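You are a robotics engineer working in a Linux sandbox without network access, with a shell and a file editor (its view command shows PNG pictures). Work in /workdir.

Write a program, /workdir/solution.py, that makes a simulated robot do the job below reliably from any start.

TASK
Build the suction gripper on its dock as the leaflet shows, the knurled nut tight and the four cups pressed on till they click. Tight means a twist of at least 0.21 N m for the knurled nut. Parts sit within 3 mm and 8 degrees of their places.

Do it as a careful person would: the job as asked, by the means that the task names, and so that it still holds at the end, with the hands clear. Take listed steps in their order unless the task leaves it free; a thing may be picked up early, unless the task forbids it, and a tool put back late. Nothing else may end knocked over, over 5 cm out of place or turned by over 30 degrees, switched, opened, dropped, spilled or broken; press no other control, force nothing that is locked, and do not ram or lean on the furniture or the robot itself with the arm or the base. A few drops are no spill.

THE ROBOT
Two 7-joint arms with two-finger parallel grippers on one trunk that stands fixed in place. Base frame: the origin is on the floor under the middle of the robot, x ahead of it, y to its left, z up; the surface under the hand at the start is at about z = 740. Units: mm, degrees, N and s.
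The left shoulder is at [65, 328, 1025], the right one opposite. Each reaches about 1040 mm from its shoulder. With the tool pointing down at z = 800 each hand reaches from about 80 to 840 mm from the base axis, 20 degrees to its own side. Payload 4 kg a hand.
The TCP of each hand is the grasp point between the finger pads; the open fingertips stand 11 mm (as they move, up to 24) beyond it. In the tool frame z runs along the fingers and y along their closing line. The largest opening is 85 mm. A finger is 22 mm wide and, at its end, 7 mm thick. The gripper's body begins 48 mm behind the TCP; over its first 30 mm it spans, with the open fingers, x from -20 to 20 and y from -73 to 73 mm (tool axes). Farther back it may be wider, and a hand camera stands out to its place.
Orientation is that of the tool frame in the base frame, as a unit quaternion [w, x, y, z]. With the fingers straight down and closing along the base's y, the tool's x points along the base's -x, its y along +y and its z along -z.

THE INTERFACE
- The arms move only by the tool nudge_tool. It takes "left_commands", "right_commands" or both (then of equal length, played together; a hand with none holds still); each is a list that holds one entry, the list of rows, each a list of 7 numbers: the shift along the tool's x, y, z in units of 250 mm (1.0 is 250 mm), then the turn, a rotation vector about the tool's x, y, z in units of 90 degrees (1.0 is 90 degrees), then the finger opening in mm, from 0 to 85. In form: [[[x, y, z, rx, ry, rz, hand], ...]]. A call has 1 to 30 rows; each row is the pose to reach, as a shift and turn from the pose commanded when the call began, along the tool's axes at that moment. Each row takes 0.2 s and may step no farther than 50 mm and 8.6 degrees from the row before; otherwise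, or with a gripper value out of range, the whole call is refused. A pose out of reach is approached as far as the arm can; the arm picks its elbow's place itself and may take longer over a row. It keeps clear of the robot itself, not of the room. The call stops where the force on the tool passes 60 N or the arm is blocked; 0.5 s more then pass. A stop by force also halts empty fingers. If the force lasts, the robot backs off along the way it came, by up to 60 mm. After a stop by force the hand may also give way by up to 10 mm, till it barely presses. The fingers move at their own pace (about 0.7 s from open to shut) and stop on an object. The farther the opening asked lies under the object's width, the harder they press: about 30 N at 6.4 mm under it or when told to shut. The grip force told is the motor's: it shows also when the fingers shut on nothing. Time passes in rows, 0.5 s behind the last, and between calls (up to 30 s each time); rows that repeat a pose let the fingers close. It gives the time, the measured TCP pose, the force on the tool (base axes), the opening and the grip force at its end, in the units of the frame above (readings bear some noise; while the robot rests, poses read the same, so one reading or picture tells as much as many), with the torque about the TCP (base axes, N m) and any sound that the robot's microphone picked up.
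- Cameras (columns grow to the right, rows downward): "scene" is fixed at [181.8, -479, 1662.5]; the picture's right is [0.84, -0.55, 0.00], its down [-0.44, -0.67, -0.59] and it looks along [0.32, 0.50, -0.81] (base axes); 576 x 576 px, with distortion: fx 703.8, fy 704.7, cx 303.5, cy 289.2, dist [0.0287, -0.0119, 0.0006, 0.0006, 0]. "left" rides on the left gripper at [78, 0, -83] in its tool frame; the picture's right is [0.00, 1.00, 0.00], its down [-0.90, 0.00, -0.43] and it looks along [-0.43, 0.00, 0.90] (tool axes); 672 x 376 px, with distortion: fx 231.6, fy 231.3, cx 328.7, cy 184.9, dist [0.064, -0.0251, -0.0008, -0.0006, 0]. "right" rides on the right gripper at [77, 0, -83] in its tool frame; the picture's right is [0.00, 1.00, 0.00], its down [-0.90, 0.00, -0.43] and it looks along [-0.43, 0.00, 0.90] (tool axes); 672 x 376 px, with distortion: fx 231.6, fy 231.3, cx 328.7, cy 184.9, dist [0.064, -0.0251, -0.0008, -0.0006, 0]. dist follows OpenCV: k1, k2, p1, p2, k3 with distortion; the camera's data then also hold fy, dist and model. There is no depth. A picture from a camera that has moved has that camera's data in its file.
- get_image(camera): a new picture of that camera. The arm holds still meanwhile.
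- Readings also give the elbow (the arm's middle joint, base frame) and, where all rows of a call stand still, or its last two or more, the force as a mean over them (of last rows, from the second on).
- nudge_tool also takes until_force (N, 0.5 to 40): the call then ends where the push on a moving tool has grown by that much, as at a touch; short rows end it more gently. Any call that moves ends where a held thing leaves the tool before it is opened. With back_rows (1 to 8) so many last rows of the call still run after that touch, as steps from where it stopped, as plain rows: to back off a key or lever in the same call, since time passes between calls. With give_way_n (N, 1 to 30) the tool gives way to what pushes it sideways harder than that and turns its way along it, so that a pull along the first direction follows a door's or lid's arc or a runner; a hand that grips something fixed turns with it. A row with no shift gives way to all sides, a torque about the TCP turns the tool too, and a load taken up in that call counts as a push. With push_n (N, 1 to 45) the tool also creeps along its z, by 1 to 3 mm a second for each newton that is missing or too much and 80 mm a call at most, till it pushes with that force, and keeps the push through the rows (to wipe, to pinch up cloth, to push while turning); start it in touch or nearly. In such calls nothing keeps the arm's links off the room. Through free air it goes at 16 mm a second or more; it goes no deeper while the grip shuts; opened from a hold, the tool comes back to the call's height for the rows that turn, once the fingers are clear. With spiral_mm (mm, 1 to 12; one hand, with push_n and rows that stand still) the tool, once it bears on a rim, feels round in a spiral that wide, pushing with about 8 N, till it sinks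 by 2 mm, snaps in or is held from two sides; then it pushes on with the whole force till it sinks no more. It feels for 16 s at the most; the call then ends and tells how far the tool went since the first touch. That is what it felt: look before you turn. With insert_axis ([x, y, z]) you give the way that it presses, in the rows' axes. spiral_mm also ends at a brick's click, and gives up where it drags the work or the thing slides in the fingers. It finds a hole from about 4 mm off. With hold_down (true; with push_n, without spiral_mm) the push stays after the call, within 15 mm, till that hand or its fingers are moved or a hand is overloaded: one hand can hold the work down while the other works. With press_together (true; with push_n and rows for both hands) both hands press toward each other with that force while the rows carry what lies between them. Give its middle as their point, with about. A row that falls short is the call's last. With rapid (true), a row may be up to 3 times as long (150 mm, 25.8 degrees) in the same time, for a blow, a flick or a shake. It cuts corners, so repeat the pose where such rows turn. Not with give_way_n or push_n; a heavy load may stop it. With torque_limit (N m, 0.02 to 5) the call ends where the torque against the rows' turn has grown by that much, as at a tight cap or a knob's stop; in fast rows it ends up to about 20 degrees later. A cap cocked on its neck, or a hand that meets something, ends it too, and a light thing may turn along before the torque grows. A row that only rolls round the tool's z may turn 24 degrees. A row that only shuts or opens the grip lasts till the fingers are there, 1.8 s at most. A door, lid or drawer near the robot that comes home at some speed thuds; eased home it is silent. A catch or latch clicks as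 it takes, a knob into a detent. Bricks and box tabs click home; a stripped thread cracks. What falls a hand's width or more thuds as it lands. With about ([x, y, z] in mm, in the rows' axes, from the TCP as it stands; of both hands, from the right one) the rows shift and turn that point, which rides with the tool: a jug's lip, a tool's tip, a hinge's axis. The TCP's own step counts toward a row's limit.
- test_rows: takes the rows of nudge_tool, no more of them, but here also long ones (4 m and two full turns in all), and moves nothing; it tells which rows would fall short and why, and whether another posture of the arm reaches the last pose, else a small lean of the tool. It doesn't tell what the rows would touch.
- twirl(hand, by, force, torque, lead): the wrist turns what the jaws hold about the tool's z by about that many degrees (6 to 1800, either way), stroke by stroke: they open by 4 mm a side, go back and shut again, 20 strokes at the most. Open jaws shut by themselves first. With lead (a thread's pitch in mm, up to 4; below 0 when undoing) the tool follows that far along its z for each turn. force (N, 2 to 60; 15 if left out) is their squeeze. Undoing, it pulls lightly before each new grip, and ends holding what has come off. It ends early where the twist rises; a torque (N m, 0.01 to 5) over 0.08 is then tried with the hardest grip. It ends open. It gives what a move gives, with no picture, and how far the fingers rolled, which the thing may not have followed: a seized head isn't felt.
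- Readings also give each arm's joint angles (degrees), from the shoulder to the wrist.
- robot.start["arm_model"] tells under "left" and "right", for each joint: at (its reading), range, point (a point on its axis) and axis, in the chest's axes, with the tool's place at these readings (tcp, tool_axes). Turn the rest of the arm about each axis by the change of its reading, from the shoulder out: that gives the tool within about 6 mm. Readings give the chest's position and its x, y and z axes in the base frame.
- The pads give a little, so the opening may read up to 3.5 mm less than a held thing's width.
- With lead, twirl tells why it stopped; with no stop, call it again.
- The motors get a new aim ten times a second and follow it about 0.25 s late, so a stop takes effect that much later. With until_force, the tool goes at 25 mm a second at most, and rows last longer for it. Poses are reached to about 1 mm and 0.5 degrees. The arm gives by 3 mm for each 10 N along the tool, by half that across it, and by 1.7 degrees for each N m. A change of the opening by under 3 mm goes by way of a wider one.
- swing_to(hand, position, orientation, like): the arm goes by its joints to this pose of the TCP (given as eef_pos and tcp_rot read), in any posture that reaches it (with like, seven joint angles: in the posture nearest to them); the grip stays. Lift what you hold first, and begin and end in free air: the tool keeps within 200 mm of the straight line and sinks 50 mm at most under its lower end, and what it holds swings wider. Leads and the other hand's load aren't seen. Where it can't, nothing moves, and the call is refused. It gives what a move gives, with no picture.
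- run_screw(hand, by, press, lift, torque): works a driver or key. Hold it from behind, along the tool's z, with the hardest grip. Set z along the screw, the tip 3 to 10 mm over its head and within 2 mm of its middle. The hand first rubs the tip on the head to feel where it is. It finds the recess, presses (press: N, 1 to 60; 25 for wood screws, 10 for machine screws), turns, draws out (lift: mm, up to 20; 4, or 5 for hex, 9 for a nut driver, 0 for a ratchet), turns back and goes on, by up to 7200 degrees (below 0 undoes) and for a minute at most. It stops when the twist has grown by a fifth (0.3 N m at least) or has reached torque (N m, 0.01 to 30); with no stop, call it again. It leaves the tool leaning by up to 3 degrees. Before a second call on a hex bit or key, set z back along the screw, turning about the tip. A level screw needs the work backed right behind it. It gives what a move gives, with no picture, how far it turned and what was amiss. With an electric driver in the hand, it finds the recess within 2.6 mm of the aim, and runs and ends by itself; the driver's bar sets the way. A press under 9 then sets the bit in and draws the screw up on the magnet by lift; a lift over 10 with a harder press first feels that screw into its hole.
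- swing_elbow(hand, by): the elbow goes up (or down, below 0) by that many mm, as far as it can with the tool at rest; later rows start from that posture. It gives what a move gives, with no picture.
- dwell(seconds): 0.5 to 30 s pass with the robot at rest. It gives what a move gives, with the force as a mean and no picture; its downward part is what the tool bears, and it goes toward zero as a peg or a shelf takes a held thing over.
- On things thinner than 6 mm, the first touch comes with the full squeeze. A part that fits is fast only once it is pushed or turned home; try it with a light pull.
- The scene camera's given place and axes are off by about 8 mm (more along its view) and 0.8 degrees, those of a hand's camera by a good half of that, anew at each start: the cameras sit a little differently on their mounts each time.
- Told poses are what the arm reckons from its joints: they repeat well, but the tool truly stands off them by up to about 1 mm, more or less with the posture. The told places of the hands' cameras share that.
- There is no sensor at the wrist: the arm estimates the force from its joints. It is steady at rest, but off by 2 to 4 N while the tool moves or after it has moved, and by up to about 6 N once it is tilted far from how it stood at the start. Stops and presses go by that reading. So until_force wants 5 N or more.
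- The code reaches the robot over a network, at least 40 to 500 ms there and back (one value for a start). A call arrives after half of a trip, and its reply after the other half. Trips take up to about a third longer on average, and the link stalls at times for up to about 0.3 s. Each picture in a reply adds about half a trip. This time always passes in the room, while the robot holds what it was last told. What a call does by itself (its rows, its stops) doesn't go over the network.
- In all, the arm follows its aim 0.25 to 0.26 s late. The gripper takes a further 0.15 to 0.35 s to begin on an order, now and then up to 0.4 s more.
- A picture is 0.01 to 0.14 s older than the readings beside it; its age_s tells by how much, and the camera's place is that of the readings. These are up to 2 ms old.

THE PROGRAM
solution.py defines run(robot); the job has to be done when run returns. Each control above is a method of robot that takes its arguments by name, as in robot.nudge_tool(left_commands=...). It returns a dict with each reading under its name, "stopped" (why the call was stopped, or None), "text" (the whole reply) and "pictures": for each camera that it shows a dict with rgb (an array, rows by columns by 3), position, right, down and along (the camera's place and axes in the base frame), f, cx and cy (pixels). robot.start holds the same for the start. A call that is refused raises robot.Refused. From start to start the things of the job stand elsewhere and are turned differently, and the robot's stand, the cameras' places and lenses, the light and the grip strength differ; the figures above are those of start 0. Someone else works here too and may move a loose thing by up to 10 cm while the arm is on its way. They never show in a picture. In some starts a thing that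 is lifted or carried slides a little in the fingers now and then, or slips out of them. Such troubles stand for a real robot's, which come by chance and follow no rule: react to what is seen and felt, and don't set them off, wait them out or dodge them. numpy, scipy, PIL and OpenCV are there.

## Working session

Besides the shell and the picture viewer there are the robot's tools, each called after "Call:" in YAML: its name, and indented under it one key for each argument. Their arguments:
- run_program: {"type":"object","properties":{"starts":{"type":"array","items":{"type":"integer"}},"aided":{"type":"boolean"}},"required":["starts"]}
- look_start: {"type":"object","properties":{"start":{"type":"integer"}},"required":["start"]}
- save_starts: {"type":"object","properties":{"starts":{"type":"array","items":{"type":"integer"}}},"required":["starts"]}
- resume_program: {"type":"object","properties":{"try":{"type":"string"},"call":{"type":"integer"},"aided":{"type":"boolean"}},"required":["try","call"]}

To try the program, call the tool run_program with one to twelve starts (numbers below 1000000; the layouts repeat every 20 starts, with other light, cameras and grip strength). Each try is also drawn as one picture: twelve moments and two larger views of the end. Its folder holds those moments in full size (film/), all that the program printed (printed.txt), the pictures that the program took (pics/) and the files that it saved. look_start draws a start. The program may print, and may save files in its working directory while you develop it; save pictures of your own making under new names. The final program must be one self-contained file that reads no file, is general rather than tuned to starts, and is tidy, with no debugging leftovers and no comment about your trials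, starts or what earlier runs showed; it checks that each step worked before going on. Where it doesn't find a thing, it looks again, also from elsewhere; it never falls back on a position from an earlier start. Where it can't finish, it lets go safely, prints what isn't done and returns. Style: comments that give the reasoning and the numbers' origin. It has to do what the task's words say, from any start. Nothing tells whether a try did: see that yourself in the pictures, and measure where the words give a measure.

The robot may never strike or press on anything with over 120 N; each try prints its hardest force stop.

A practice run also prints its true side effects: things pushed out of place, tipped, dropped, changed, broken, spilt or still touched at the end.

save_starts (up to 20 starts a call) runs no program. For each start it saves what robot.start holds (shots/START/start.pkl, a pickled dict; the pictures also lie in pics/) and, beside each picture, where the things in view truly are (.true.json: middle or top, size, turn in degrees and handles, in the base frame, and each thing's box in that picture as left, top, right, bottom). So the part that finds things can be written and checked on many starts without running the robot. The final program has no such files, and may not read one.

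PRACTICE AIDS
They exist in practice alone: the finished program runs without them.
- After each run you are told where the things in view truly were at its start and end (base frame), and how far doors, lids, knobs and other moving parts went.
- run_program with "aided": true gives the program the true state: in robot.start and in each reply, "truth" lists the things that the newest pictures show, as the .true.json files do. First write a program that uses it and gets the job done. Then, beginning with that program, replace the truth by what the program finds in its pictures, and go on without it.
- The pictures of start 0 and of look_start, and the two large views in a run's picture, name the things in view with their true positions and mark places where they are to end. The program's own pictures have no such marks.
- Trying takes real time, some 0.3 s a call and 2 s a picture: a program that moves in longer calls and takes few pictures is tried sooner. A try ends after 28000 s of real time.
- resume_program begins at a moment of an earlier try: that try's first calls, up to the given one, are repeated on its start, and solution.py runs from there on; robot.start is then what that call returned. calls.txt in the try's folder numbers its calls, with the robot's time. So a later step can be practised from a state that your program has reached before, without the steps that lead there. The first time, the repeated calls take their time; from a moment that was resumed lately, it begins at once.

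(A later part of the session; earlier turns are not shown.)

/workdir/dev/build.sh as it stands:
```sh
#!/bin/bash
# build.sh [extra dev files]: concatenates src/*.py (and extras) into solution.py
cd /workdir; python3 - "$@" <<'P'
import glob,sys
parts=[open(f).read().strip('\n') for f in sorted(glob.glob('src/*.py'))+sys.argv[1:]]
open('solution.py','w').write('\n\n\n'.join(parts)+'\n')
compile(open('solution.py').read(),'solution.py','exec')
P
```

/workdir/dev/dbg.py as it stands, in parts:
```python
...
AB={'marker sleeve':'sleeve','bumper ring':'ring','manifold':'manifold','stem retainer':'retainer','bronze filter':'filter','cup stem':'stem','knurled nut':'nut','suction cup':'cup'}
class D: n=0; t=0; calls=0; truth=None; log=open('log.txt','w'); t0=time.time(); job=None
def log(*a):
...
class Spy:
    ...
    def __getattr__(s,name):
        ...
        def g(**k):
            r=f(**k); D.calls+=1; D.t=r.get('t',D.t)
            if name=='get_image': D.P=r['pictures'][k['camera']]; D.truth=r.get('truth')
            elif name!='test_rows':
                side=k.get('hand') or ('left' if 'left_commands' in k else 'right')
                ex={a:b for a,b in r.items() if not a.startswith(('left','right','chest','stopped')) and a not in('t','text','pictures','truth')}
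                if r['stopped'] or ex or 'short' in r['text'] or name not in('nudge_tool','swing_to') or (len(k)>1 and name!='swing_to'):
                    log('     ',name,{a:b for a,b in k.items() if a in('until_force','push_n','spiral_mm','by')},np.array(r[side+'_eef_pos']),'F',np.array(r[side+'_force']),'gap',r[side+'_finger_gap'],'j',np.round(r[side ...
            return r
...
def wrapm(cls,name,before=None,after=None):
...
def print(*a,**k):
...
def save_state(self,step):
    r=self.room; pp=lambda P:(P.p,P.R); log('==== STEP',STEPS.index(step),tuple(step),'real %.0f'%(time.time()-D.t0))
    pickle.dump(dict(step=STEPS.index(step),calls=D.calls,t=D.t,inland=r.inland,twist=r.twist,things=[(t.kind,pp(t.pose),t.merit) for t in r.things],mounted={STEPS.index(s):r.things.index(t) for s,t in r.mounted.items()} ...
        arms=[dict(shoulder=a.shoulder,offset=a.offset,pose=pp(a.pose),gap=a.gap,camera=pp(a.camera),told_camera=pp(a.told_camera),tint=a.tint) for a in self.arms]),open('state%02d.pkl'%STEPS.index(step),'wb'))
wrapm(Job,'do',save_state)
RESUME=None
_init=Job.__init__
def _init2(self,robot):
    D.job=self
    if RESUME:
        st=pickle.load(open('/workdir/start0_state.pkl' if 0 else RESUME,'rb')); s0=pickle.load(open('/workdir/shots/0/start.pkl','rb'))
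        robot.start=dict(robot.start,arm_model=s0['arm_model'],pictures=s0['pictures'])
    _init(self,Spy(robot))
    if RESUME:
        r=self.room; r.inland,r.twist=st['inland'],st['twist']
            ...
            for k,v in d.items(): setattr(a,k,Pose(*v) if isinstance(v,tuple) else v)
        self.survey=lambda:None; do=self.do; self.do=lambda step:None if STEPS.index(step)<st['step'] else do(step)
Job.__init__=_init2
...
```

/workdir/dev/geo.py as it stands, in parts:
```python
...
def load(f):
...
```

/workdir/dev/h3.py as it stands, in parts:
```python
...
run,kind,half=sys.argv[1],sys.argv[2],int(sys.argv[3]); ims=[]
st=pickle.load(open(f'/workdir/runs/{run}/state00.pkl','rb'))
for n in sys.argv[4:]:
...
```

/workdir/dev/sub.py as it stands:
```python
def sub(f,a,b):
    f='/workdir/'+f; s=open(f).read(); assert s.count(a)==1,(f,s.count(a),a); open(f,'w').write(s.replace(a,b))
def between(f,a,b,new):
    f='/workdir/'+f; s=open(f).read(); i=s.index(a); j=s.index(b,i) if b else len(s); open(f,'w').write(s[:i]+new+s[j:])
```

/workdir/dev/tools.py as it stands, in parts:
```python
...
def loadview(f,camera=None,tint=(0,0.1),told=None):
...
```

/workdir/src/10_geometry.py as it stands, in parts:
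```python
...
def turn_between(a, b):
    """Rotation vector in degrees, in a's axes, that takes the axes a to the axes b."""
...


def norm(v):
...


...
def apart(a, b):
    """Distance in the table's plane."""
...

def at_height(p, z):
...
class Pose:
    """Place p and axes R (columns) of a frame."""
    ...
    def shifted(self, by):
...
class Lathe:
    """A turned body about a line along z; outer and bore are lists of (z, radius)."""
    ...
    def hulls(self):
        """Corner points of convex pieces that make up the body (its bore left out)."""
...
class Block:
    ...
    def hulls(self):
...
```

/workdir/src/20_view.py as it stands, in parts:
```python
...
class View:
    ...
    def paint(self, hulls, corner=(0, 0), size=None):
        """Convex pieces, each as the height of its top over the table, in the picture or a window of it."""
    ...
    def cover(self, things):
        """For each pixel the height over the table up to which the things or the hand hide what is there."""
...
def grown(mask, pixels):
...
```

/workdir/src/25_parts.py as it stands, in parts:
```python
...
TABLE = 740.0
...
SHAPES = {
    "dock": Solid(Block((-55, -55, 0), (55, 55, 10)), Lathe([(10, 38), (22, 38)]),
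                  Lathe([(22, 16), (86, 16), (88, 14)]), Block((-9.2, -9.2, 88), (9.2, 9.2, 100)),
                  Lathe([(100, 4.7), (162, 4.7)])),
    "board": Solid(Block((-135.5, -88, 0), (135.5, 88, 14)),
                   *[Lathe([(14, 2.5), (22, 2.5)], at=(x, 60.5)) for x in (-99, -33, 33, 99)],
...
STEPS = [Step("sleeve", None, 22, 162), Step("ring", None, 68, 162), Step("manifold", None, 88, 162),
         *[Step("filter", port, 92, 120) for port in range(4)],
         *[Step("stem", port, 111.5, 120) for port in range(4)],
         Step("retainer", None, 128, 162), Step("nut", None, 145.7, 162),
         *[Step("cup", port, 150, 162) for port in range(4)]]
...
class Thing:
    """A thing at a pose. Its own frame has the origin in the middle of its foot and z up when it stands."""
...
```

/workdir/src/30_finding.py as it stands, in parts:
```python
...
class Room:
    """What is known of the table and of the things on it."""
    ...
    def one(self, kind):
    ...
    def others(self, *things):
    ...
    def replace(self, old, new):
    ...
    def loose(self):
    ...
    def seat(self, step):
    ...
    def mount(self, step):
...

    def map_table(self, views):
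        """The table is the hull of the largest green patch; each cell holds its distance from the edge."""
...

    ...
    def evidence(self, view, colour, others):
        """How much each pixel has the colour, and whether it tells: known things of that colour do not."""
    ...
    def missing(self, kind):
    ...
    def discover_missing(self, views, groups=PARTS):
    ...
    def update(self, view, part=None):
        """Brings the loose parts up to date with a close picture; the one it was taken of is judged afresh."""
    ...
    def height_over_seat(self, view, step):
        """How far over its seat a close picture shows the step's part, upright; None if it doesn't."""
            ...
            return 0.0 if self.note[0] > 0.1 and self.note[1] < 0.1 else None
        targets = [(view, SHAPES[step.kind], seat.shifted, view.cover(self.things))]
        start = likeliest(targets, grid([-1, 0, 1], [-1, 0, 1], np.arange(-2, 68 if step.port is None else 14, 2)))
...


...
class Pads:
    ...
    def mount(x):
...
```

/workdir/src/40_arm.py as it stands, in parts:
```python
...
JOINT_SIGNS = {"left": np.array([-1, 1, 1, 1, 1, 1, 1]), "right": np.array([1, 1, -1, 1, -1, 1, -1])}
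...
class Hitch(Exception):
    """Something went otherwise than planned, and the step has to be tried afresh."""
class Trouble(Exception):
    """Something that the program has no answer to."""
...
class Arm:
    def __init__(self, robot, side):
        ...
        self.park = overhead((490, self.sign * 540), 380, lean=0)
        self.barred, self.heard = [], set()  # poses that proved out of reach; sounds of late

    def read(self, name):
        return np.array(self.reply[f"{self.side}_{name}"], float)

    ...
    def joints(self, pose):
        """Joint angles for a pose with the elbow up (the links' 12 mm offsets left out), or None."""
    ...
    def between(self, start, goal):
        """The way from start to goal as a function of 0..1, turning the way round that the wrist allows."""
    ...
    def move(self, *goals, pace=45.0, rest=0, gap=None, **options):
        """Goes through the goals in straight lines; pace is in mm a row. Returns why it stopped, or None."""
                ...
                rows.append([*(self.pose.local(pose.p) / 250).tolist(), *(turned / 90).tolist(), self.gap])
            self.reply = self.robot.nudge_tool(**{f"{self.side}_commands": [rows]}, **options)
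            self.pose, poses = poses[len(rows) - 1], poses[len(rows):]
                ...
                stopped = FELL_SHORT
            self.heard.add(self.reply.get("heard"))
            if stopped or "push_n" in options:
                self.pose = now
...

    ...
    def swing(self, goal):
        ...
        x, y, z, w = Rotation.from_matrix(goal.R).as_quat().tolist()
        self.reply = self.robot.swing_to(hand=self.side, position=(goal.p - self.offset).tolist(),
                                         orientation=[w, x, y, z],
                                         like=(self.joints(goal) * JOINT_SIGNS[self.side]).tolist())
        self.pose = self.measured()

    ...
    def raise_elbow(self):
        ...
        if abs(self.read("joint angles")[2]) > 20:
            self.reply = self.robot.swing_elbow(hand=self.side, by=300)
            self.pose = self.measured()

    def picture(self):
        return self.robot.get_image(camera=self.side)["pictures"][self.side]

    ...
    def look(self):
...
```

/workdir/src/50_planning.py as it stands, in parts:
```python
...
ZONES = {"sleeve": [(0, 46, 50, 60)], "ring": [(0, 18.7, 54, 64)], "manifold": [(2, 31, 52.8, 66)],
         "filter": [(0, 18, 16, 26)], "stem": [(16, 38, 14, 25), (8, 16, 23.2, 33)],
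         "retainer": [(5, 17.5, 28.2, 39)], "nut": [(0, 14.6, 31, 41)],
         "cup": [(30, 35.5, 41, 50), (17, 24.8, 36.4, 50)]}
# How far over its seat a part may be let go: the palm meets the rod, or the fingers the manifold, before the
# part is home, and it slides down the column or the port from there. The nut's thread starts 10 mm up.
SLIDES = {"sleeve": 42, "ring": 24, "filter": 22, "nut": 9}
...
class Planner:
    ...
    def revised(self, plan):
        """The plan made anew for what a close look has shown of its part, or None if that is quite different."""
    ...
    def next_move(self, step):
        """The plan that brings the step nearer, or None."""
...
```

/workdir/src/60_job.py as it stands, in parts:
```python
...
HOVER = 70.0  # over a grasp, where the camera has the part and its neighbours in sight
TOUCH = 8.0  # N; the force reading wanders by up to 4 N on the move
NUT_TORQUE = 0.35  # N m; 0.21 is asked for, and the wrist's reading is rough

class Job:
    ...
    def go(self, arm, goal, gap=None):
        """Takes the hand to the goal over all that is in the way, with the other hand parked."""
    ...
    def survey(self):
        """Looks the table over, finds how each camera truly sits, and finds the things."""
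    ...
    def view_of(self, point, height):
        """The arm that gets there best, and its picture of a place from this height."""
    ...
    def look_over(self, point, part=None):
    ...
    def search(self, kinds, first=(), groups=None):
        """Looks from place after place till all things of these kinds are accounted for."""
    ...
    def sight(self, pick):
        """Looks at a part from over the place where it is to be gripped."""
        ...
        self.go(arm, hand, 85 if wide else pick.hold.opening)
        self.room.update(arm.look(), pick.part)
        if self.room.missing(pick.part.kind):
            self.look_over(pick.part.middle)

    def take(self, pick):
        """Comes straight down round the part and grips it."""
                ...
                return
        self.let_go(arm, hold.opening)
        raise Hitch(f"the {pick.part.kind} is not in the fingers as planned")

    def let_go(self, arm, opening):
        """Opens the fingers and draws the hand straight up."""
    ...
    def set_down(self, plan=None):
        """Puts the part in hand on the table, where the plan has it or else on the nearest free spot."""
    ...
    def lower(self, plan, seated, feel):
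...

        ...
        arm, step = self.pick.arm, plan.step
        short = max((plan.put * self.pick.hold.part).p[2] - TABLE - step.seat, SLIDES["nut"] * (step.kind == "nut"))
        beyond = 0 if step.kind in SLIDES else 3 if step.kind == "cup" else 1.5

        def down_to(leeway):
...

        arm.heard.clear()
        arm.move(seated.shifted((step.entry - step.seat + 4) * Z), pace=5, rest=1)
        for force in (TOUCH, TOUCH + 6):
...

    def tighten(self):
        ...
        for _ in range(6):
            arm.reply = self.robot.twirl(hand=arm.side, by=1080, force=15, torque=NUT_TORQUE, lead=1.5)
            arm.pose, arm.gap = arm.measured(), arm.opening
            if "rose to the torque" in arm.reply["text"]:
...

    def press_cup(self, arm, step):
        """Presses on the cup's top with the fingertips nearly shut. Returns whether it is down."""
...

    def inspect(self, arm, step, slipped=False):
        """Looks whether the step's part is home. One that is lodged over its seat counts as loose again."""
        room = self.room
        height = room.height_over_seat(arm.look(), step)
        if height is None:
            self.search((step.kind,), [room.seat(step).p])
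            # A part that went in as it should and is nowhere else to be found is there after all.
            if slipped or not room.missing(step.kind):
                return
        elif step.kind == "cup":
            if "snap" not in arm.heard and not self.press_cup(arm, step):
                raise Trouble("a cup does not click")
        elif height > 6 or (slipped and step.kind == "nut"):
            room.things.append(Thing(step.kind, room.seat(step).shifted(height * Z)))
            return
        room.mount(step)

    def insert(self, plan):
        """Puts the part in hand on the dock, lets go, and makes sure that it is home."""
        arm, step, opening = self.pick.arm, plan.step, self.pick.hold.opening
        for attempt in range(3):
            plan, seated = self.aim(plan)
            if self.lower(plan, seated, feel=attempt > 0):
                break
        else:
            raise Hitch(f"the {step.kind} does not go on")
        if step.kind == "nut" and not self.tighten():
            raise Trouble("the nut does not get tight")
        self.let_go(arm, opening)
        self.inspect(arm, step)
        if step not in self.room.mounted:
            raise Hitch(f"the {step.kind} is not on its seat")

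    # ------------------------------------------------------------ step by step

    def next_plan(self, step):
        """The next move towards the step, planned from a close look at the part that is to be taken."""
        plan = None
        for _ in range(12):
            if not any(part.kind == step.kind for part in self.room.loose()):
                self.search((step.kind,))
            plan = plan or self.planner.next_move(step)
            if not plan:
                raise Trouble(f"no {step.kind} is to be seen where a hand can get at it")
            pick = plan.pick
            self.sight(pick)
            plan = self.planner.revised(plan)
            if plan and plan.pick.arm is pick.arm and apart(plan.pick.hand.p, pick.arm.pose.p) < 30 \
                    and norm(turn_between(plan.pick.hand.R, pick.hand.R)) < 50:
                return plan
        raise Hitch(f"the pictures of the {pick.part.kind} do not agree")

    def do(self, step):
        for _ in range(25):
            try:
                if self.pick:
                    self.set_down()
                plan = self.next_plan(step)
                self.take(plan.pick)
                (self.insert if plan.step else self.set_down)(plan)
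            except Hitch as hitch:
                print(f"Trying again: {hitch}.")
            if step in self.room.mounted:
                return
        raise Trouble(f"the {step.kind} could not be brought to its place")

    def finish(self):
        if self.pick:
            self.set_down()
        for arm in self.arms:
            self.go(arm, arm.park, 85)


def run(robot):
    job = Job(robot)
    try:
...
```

View /workdir/tmp/m.png

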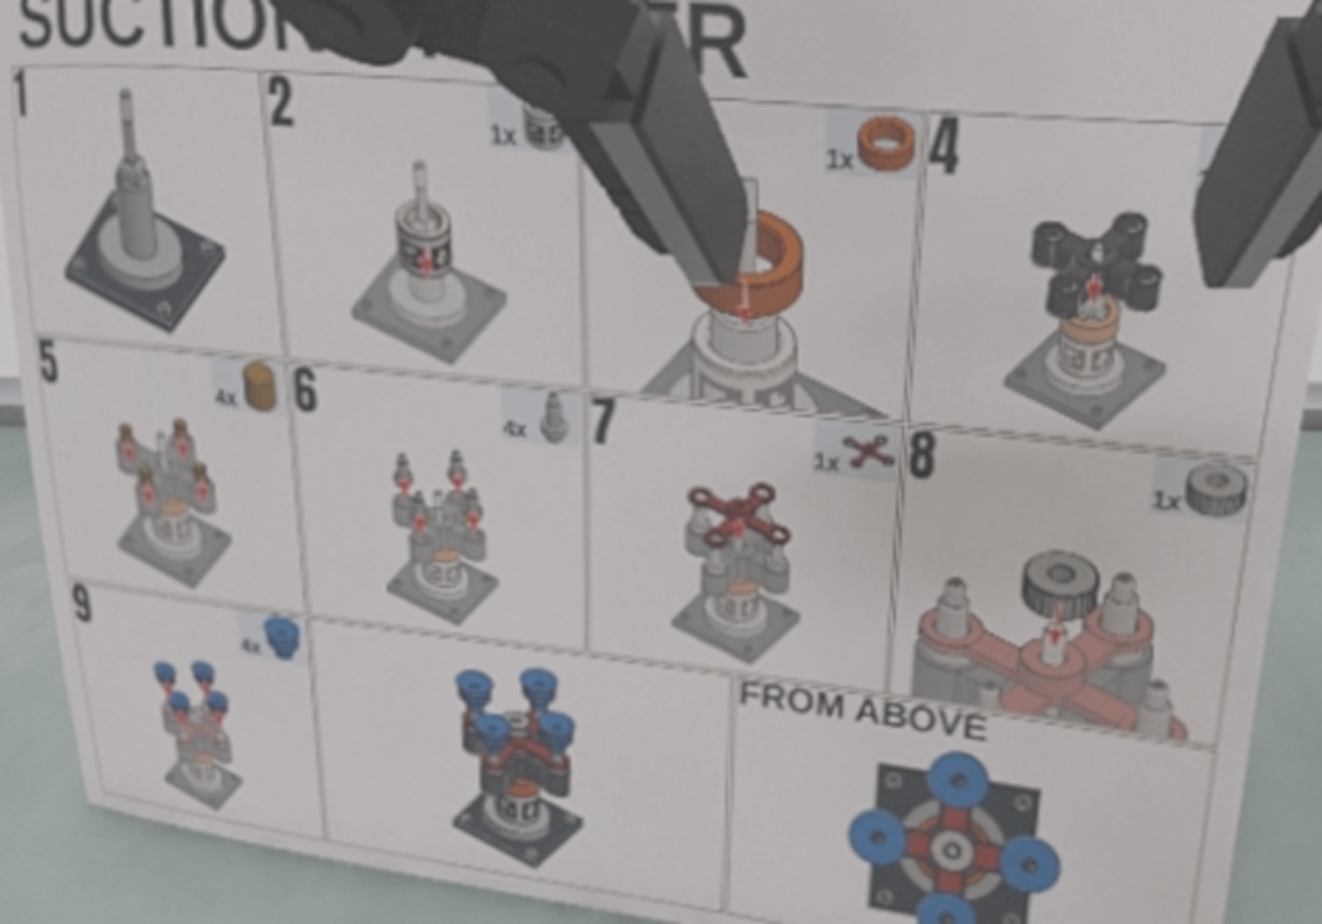

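```bash
cd /workdir && cat > tmp/e1.py <<'E'
exec(open('/workdir/dev/sub.py').read())
A,F,J,P='src/40_arm.py','src/30_finding.py','src/60_job.py','src/50_planning.py'
# sounds from every call
sub(A,'''    def read(self, name):''','''    def call(self, control, **arguments):
        """Calls one of the robot's controls and notes the sounds that it tells of."""
        self.reply = control(**arguments)
        self.heard.update((self.reply.get("heard") or "").split(", "))
        return self.reply

    def read(self, name):''')
sub(A,'''            self.reply = self.robot.nudge_tool(**{f"{self.side}_commands": [rows]}, **options)''','''            self.call(self.robot.nudge_tool, **{f"{self.side}_commands": [rows]}, **options)''')
sub(A,'''            self.heard.add(self.reply.get("heard"))
''','')
sub(A,'''        self.reply = self.robot.swing_to(hand=self.side, position=(goal.p - self.offset).tolist(),
                                         orientation=[w, x, y, z],
                                         like=(self.joints(goal) * JOINT_SIGNS[self.side]).tolist())
''','''        self.call(self.robot.swing_to, hand=self.side, position=(goal.p - self.offset).tolist(),
                  orientation=[w, x, y, z], like=(self.joints(goal) * JOINT_SIGNS[self.side]).tolist())
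''')
sub(A,'''self.reply = self.robot.swing_elbow(hand=self.side, by=300)''','''self.call(self.robot.swing_elbow, hand=self.side, by=300)''')
sub(A,'''        return self.robot.get_image(camera=self.side)["pictures"][self.side]''','''        return self.call(self.robot.get_image, camera=self.side)["pictures"][self.side]''')
sub(A,'''# poses that proved out of reach; sounds of late''','''# poses that did not work; sounds of late''')
sub(J,'''            arm.reply = self.robot.twirl(hand=arm.side, by=1080, force=15, torque=NUT_TORQUE, lead=1.5)
''','''            arm.call(self.robot.twirl, hand=arm.side, by=1080, force=15, torque=NUT_TORQUE, lead=1.5)
''')
sub(J,'''        arm.heard.clear()
''','''        arm.heard.discard("snap")
''')
# no pressing on the loose manifold
sub(J,'''        short = max((plan.put * self.pick.hold.part).p[2] - TABLE - step.seat, SLIDES["nut"] * (step.kind == "nut"))
        beyond = 0 if step.kind in SLIDES else 3 if step.kind == "cup" else 1.5
''','''        short = max((plan.put * self.pick.hold.part).p[2] - TABLE - step.seat, LET_GO.get(step.kind, 0))
        beyond = 3 if step.kind == "cup" else 0
''')
sub(J,'''TOUCH = 8.0''','''# How far over its seat a part is let go at the least. A push on a stem would tip the manifold, which lies loose
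# till the nut is on, and it could fling the other stems off as it springs back. The nut's thread starts 10 mm up.
LET_GO = {"stem": 2, "nut": 9}
TOUCH = 8.0''')
sub(P,''' from there. The nut's thread starts 10 mm up.''',''' from there.''')
sub(J,'''        self.room.update(arm.look(), pick.part)
        if self.room.missing(pick.part.kind):
''','''        missing = self.room.missing(pick.part.kind)
        self.room.update(arm.look(), pick.part)
        if self.room.missing(pick.part.kind) > missing:
''')
sub(J,'''        self.let_go(arm, hold.opening)
        raise Hitch(f"the {pick.part.kind} is not in the fingers as planned")
''','''        # The next try is made from another side, after a look from above.
        self.let_go(arm, hold.opening)
        arm.barred.append(pick.hand)
        self.look_over(pick.part.middle, pick.part)
        raise Hitch(f"the {pick.part.kind} is not in the fingers as planned")
''')
between(J,'''    def inspect(self''','''    def insert(self''','''    def inspect(self, arm, step, slipped=False):
        """Looks whether the step's part is home. One that is lodged over its seat counts as loose again."""
        room = self.room
        height = room.height_over_seat(arm.look(), step)
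        if height is None:
            self.search((step.kind,), [room.seat(step).p])
            # A part that went in as it should and is nowhere else to be found is there after all.
            if slipped or not room.missing(step.kind):
                return
        elif step.kind == "cup":
            if "snap" not in arm.heard and not self.press_cup(arm, step):
                raise Trouble("a cup does not click")
        elif step.kind == "nut" and not slipped:
            if height > 6:
                raise Trouble("the nut got tight before it was down")
        elif step.kind == "nut" or height > 6:
            room.things.append(Thing(step.kind, room.seat(step).shifted(height * Z)))
            return
        room.mount(step)

    def check_gripper(self):
        """Looks at the ports from above. A part that has left its port is to be put on again."""
        room = self.room
        _, view = self.view_of(room.one("dock").middle, 320)
        for arm in self.arms:
            arm.heard.discard("thud")
        room.update(view)
        for step in reversed(STEPS):
            if room.exposed(step) and room.height_over_seat(view, step) is None:
                room.replace(room.mounted.pop(step), None)
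                room.discover_missing([view])
                self.search((step.kind,))
                if room.missing(step.kind):
                    room.mount(step)

''')
between(J,'''    def next_plan(self''',None,'''    def next_plan(self, step):
        """The next move towards the step, planned from a close look at the part that is to be taken."""
        plan = None
        for looks in range(6):
            if not any(part.kind == step.kind for part in self.room.loose()):
                self.search((step.kind,))
            plan = plan or self.planner.next_move(step)
            if not plan:
                for arm in self.arms:
                    arm.barred.clear()
                self.search(ZONES)
                raise Hitch(f"no {step.kind} is to be seen where a hand can get at it")
            pick = plan.pick
            self.sight(pick)
            plan = self.planner.revised(plan)
            # A look from where the hand will grip is the surest, so a changed plan gets another.
            if plan and (looks >= 2 or plan.pick.arm is pick.arm and apart(plan.pick.hand.p, pick.arm.pose.p) < 30
                         and norm(turn_between(plan.pick.hand.R, pick.hand.R)) < 50):
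                return plan
        raise Hitch(f"the pictures of the {pick.part.kind} do not agree")

    def do(self, step):
        """Makes one move towards the step: takes a part and puts it on the dock or on a better spot."""
        plan = self.next_plan(step)
        self.take(plan.pick)
        (self.insert if plan.step else self.set_down)(plan)

    def undone(self):
        return [step for step in STEPS if step not in self.room.mounted]

    def build(self):
        """Works through the leaflet, always at the first step that is not done."""
        hitches, in_doubt = Counter(), False
        for _ in range(MOST_MOVES):
            step = (self.undone() or STEPS[-1:])[0]
            try:
                if self.pick:
                    self.set_down()
                elif in_doubt or any("thud" in arm.heard for arm in self.arms):
                    self.check_gripper()
                    in_doubt = False
                elif self.undone():
                    self.do(step)
                    # What is in the ports is checked once all four are filled, before the next parts cover it.
                    in_doubt = step.port is not None and all(later.kind != step.kind for later in self.undone())
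                else:
                    return
            except (Hitch, self.robot.Refused) as hitch:
                hitches[step] += 1
                if hitches[step] > MOST_HITCHES:
                    raise Trouble(str(hitch)) from hitch
                print(f"Trying again: {hitch}.")
                in_doubt = True
        raise Trouble("the parts do not stay where they are put")

    def finish(self):
        """Sets down what is still in hand, right below if there is no better place, and parks the hands."""
        failures = (Hitch, Trouble, self.robot.Refused)
        with contextlib.suppress(*failures):
            if self.pick:
                self.set_down()
        with contextlib.suppress(*failures):
            if self.pick:
                arm = self.pick.arm
                arm.move(Pose(at_height(arm.pose.p, TABLE), arm.pose.R), pace=5, until_force=TOUCH)
                self.let_go(arm, self.pick.hold.opening)
        for arm in self.arms:
            with contextlib.suppress(*failures):
                self.go(arm, arm.park, 85)


def run(robot):
    job = Job(robot)
    try:
        job.survey()
        job.build()
    except (Hitch, Trouble, robot.Refused) as trouble:
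        print(f"Stopped: {trouble}.")
    finally:
        job.finish()
    left = Counter(step.kind for step in job.undone())
    print("Not done: " + ", ".join(f"{count} x {kind}" for kind, count in left.items()) if left else
          "The gripper is built.")
''')
sub(J,'''NUT_TORQUE =''','''MOST_MOVES, MOST_HITCHES = 90, 6  # in all, for 17 parts that may each need shifting; and for one step
NUT_TORQUE =''')
sub(F,'''    def map_table(self''','''    def exposed(self, step):
        """Whether the step's part is in or on a port, with nothing over it yet."""
        return step in self.mounted and step.port is not None and not any(
            done.seat > step.seat and done.port in (None, step.port) for done in self.mounted)

    def map_table(self''')
sub(F,'''targets = [(view, SHAPES[step.kind], seat.shifted, view.cover(self.things))]''','''targets = [(view, SHAPES[step.kind], seat.shifted, view.cover(self.others(self.mounted.get(step))))]''')
D='dev/dbg.py'
sub(D,'''            r=f(**k); D.calls+=1;''','''            if D.t>2400: raise SystemError('too long')
            r=f(**k); D.calls+=1;''')
sub(D,"wrapm(Job,'do',save_state)","wrapm(Job,'do',save_state)\nwrapm(Job,'check_gripper',lambda self:log('CHECK'))")
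sub(D,"self.survey=lambda:None; do=self.do; self.do=lambda step:None if STEPS.index(step)<st['step'] else do(step)","self.survey=lambda:None")
sub(D,"open('state%02d.pkl'%STEPS.index(step),'wb')","open('state%03d.pkl'%(D.calls if D.states else 0),'wb')); D.states+=(1")
sub(D,"class D: n=0;","class D: states=0; n=0;")
E
python3 tmp/e1.py && grep -n "D.states" dev/dbg.py | cut -c150-400; grep -n 'reply\["stopped"\]' src/*.py; sed -i 's/state00.pkl/state000.pkl/' dev/h3.py; dev/build.sh dev/dbg.py
```

```text
r a in self.arms]),open('state%03d.pkl'%(D.calls if D.states else 0),'wb')); D.states+=(1)
src/40_arm.py:123:            stopped, now = self.reply["stopped"], self.measured()
src/60_job.py:183:        if (arm.grip(0) if arm.reply["stopped"] else arm.opening) < pick.hold.width - 8:
```

```bash
cd /workdir && cat >> dev/tools.py <<'E'
def room_of(v,run):
    f=sorted(glob.glob(f'/workdir/runs/{run}/state*.pkl'))[0]; st=pickle.load(open(f,'rb'))
    r=Room(); r.inland=st['inland']; r.twist=v.P['twist']; r.things=[Thing(k,Pose(p,R)) for k,p,R in v.P['things']]
    r.mounted={next(s for s in STEPS if tuple(s)[:2]==k[:2]):r.things[i] for k,i in v.P['mounted'].items()}
    return r
E
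cat > tmp/t1.py <<'E'
exec(open('/workdir/dev/tools.py').read())
run='013_start1'
for n in (47,51,55,59,63,64,67):
    v=loadview(f'/workdir/runs/{run}/v{n:03d}.pkl'); r=room_of(v,run)
    for s in STEPS[7:11]:
        h=r.height_over_seat(v,s); note=r.note; r.height_over_seat(v,STEPS[3+s.port])
        print(n,s.port,s in r.mounted,h and round(h,1),np.hstack(note),'bronze',np.array(r.note))
E
OMP_NUM_THREADS=1 python3 tmp/t1.py
```

```text
47 0 False None [ 0.47  0.24 -2.13  0.24] bronze [0.48 0.  ]
47 1 False None [ 1.21 -0.7  -1.97  0.18] bronze [0.39 0.  ]
47 2 False None [-0.83 -0.27 -2.31  0.13] bronze [0.37 0.  ]
47 3 False None [-0.58 -1.37 -2.13  0.21] bronze [0.39 0.  ]
51 0 False 0.3 [-0.05  0.4   0.32  0.62] bronze [0. 0.]
51 1 False None [-0.69  0.41 -2.4   0.11] bronze [0.38 0.  ]
51 2 False None [-1. -1. -2.  0.] bronze [0. 0.]
51 3 False None [ 0.96 -1.2  -1.75  0.15] bronze [0.25 0.  ]
55 0 True -0.0 [-0.2  -0.54 -0.03  0.65] bronze [0. 0.]
55 1 False -1.9 [-0.8  -0.6  -1.93  0.72] bronze [0. 0.]
55 2 False None [ 1.04 -1.29  0.21  0.18] bronze [0.31 0.  ]
55 3 False 0.2 [-1.29 -1.09  0.21  0.32] bronze [0.3 0. ]
59 0 True -1.6 [-0.14 -0.84 -1.56  0.72] bronze [0. 0.]
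59 1 True 0.7 [-0.42 -0.54  0.69  0.84] bronze [0. 0.]
59 2 False -1.9 [-0.66  0.14 -1.9   0.65] bronze [0. 0.]
59 3 False None [-0.66 -0.92 -2.18  0.24] bronze [0.42 0.  ]
63 0 True 2.2 [0.05 0.09 2.17 0.8 ] bronze [0. 0.]
63 1 True None [-0.67  0.52 -1.43  0.2 ] bronze [0.39 0.  ]
63 2 True None [-1.1   1.25  0.04  0.19] bronze [0.38 0.  ]
63 3 False 0.3 [ 0.   -0.08  0.29  0.57] bronze [0. 0.]
64 0 True None [-1. -1. -2.  0.] bronze [nan nan]
64 1 True None [-1. -1. -2.  0.] bronze [nan nan]
64 2 True None [-1. -1. -2.  0.] bronze [nan nan]
64 3 True None [-1. -1. -2.  0.] bronze [nan nan]
67 0 True -2.3 [ 0.54 -1.24 -2.32  0.4 ] bronze [0. 0.]
67 1 True None [-0.21  1.06 12.15  0.14] bronze [0. 0.]
67 2 True None [-1.09  1.05 12.1   0.18] bronze [0. 0.]
67 3 True -2.3 [ 1.36 -0.74 -2.34  0.42] bronze [0. 0.]src:854: RuntimeWarning: Mean of empty slice.
numpy/_core/_methods.py:144: RuntimeWarning: invalid value encountered in divide
  ret = ret.dtype.type(ret / rcount)
src:854: RuntimeWarning: invalid value encountered in divide
```

```bash
cd /workdir && cat > tmp/e2.py <<'E'
exec(open('/workdir/dev/sub.py').read())
F='src/30_finding.py'
between(F,'''        if step.kind == "filter":
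            # A filter that is home''','''        targets = [(view, SHAPES[step.kind], seat.shifted''','''        if step.kind in ("filter", "stem"):
            # A filter that is home lies 10 mm deep: bronze fills about a third of the port's mouth and there is
            # none round it. A stem that is home hides it.
            rim = seat.shifted((step.entry - step.seat) * Z)
            mouth, near = (view.paint([rim(hull) for hull in Lathe([(0, radius), (height, radius)]).hulls()]) > 0
                           for radius, height in ((10.6, 0.1), (18, 16)))
            bronze, tells = self.evidence(view, "bronze", self.loose())
            inside, outside = (bronze[where].sum() / max(mouth.sum(), 1)
                               for where in (mouth, near & tells & ~grown(mouth, 1)))
            self.note = inside, outside
            if step.kind == "filter" or inside > 0.1:
                return 0.0 if step.kind == "filter" and inside > 0.1 and outside < 0.1 else None
''')
E
python3 tmp/e2.py; OMP_NUM_THREADS=1 python3 tmp/t1.py | sed -n '9,20p';  dev/build.sh dev/dbg.py
```

```text
55 0 True -0.0 [-0.2  -0.54 -0.03  0.65] bronze [0. 0.]
55 1 False -1.9 [-0.8  -0.6  -1.93  0.72] bronze [0. 0.]
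55 2 False None [0.31 0.  ] bronze [0.31 0.  ]
55 3 False None [0.3 0. ] bronze [0.3 0. ]
59 0 True -1.6 [-0.14 -0.84 -1.56  0.72] bronze [0. 0.]
59 1 True 0.7 [-0.42 -0.54  0.69  0.84] bronze [0. 0.]
59 2 False -1.9 [-0.66  0.14 -1.9   0.65] bronze [0. 0.]
59 3 False None [0.41 0.  ] bronze [0.42 0.  ]
63 0 True 2.2 [0.05 0.09 2.17 0.8 ] bronze [0. 0.]
63 1 True None [0.39 0.  ] bronze [0.39 0.  ]
63 2 True None [0.38 0.  ] bronze [0.38 0.  ]
63 3 False 0.3 [ 0.   -0.08  0.29  0.57] bronze [0. 0.]
```

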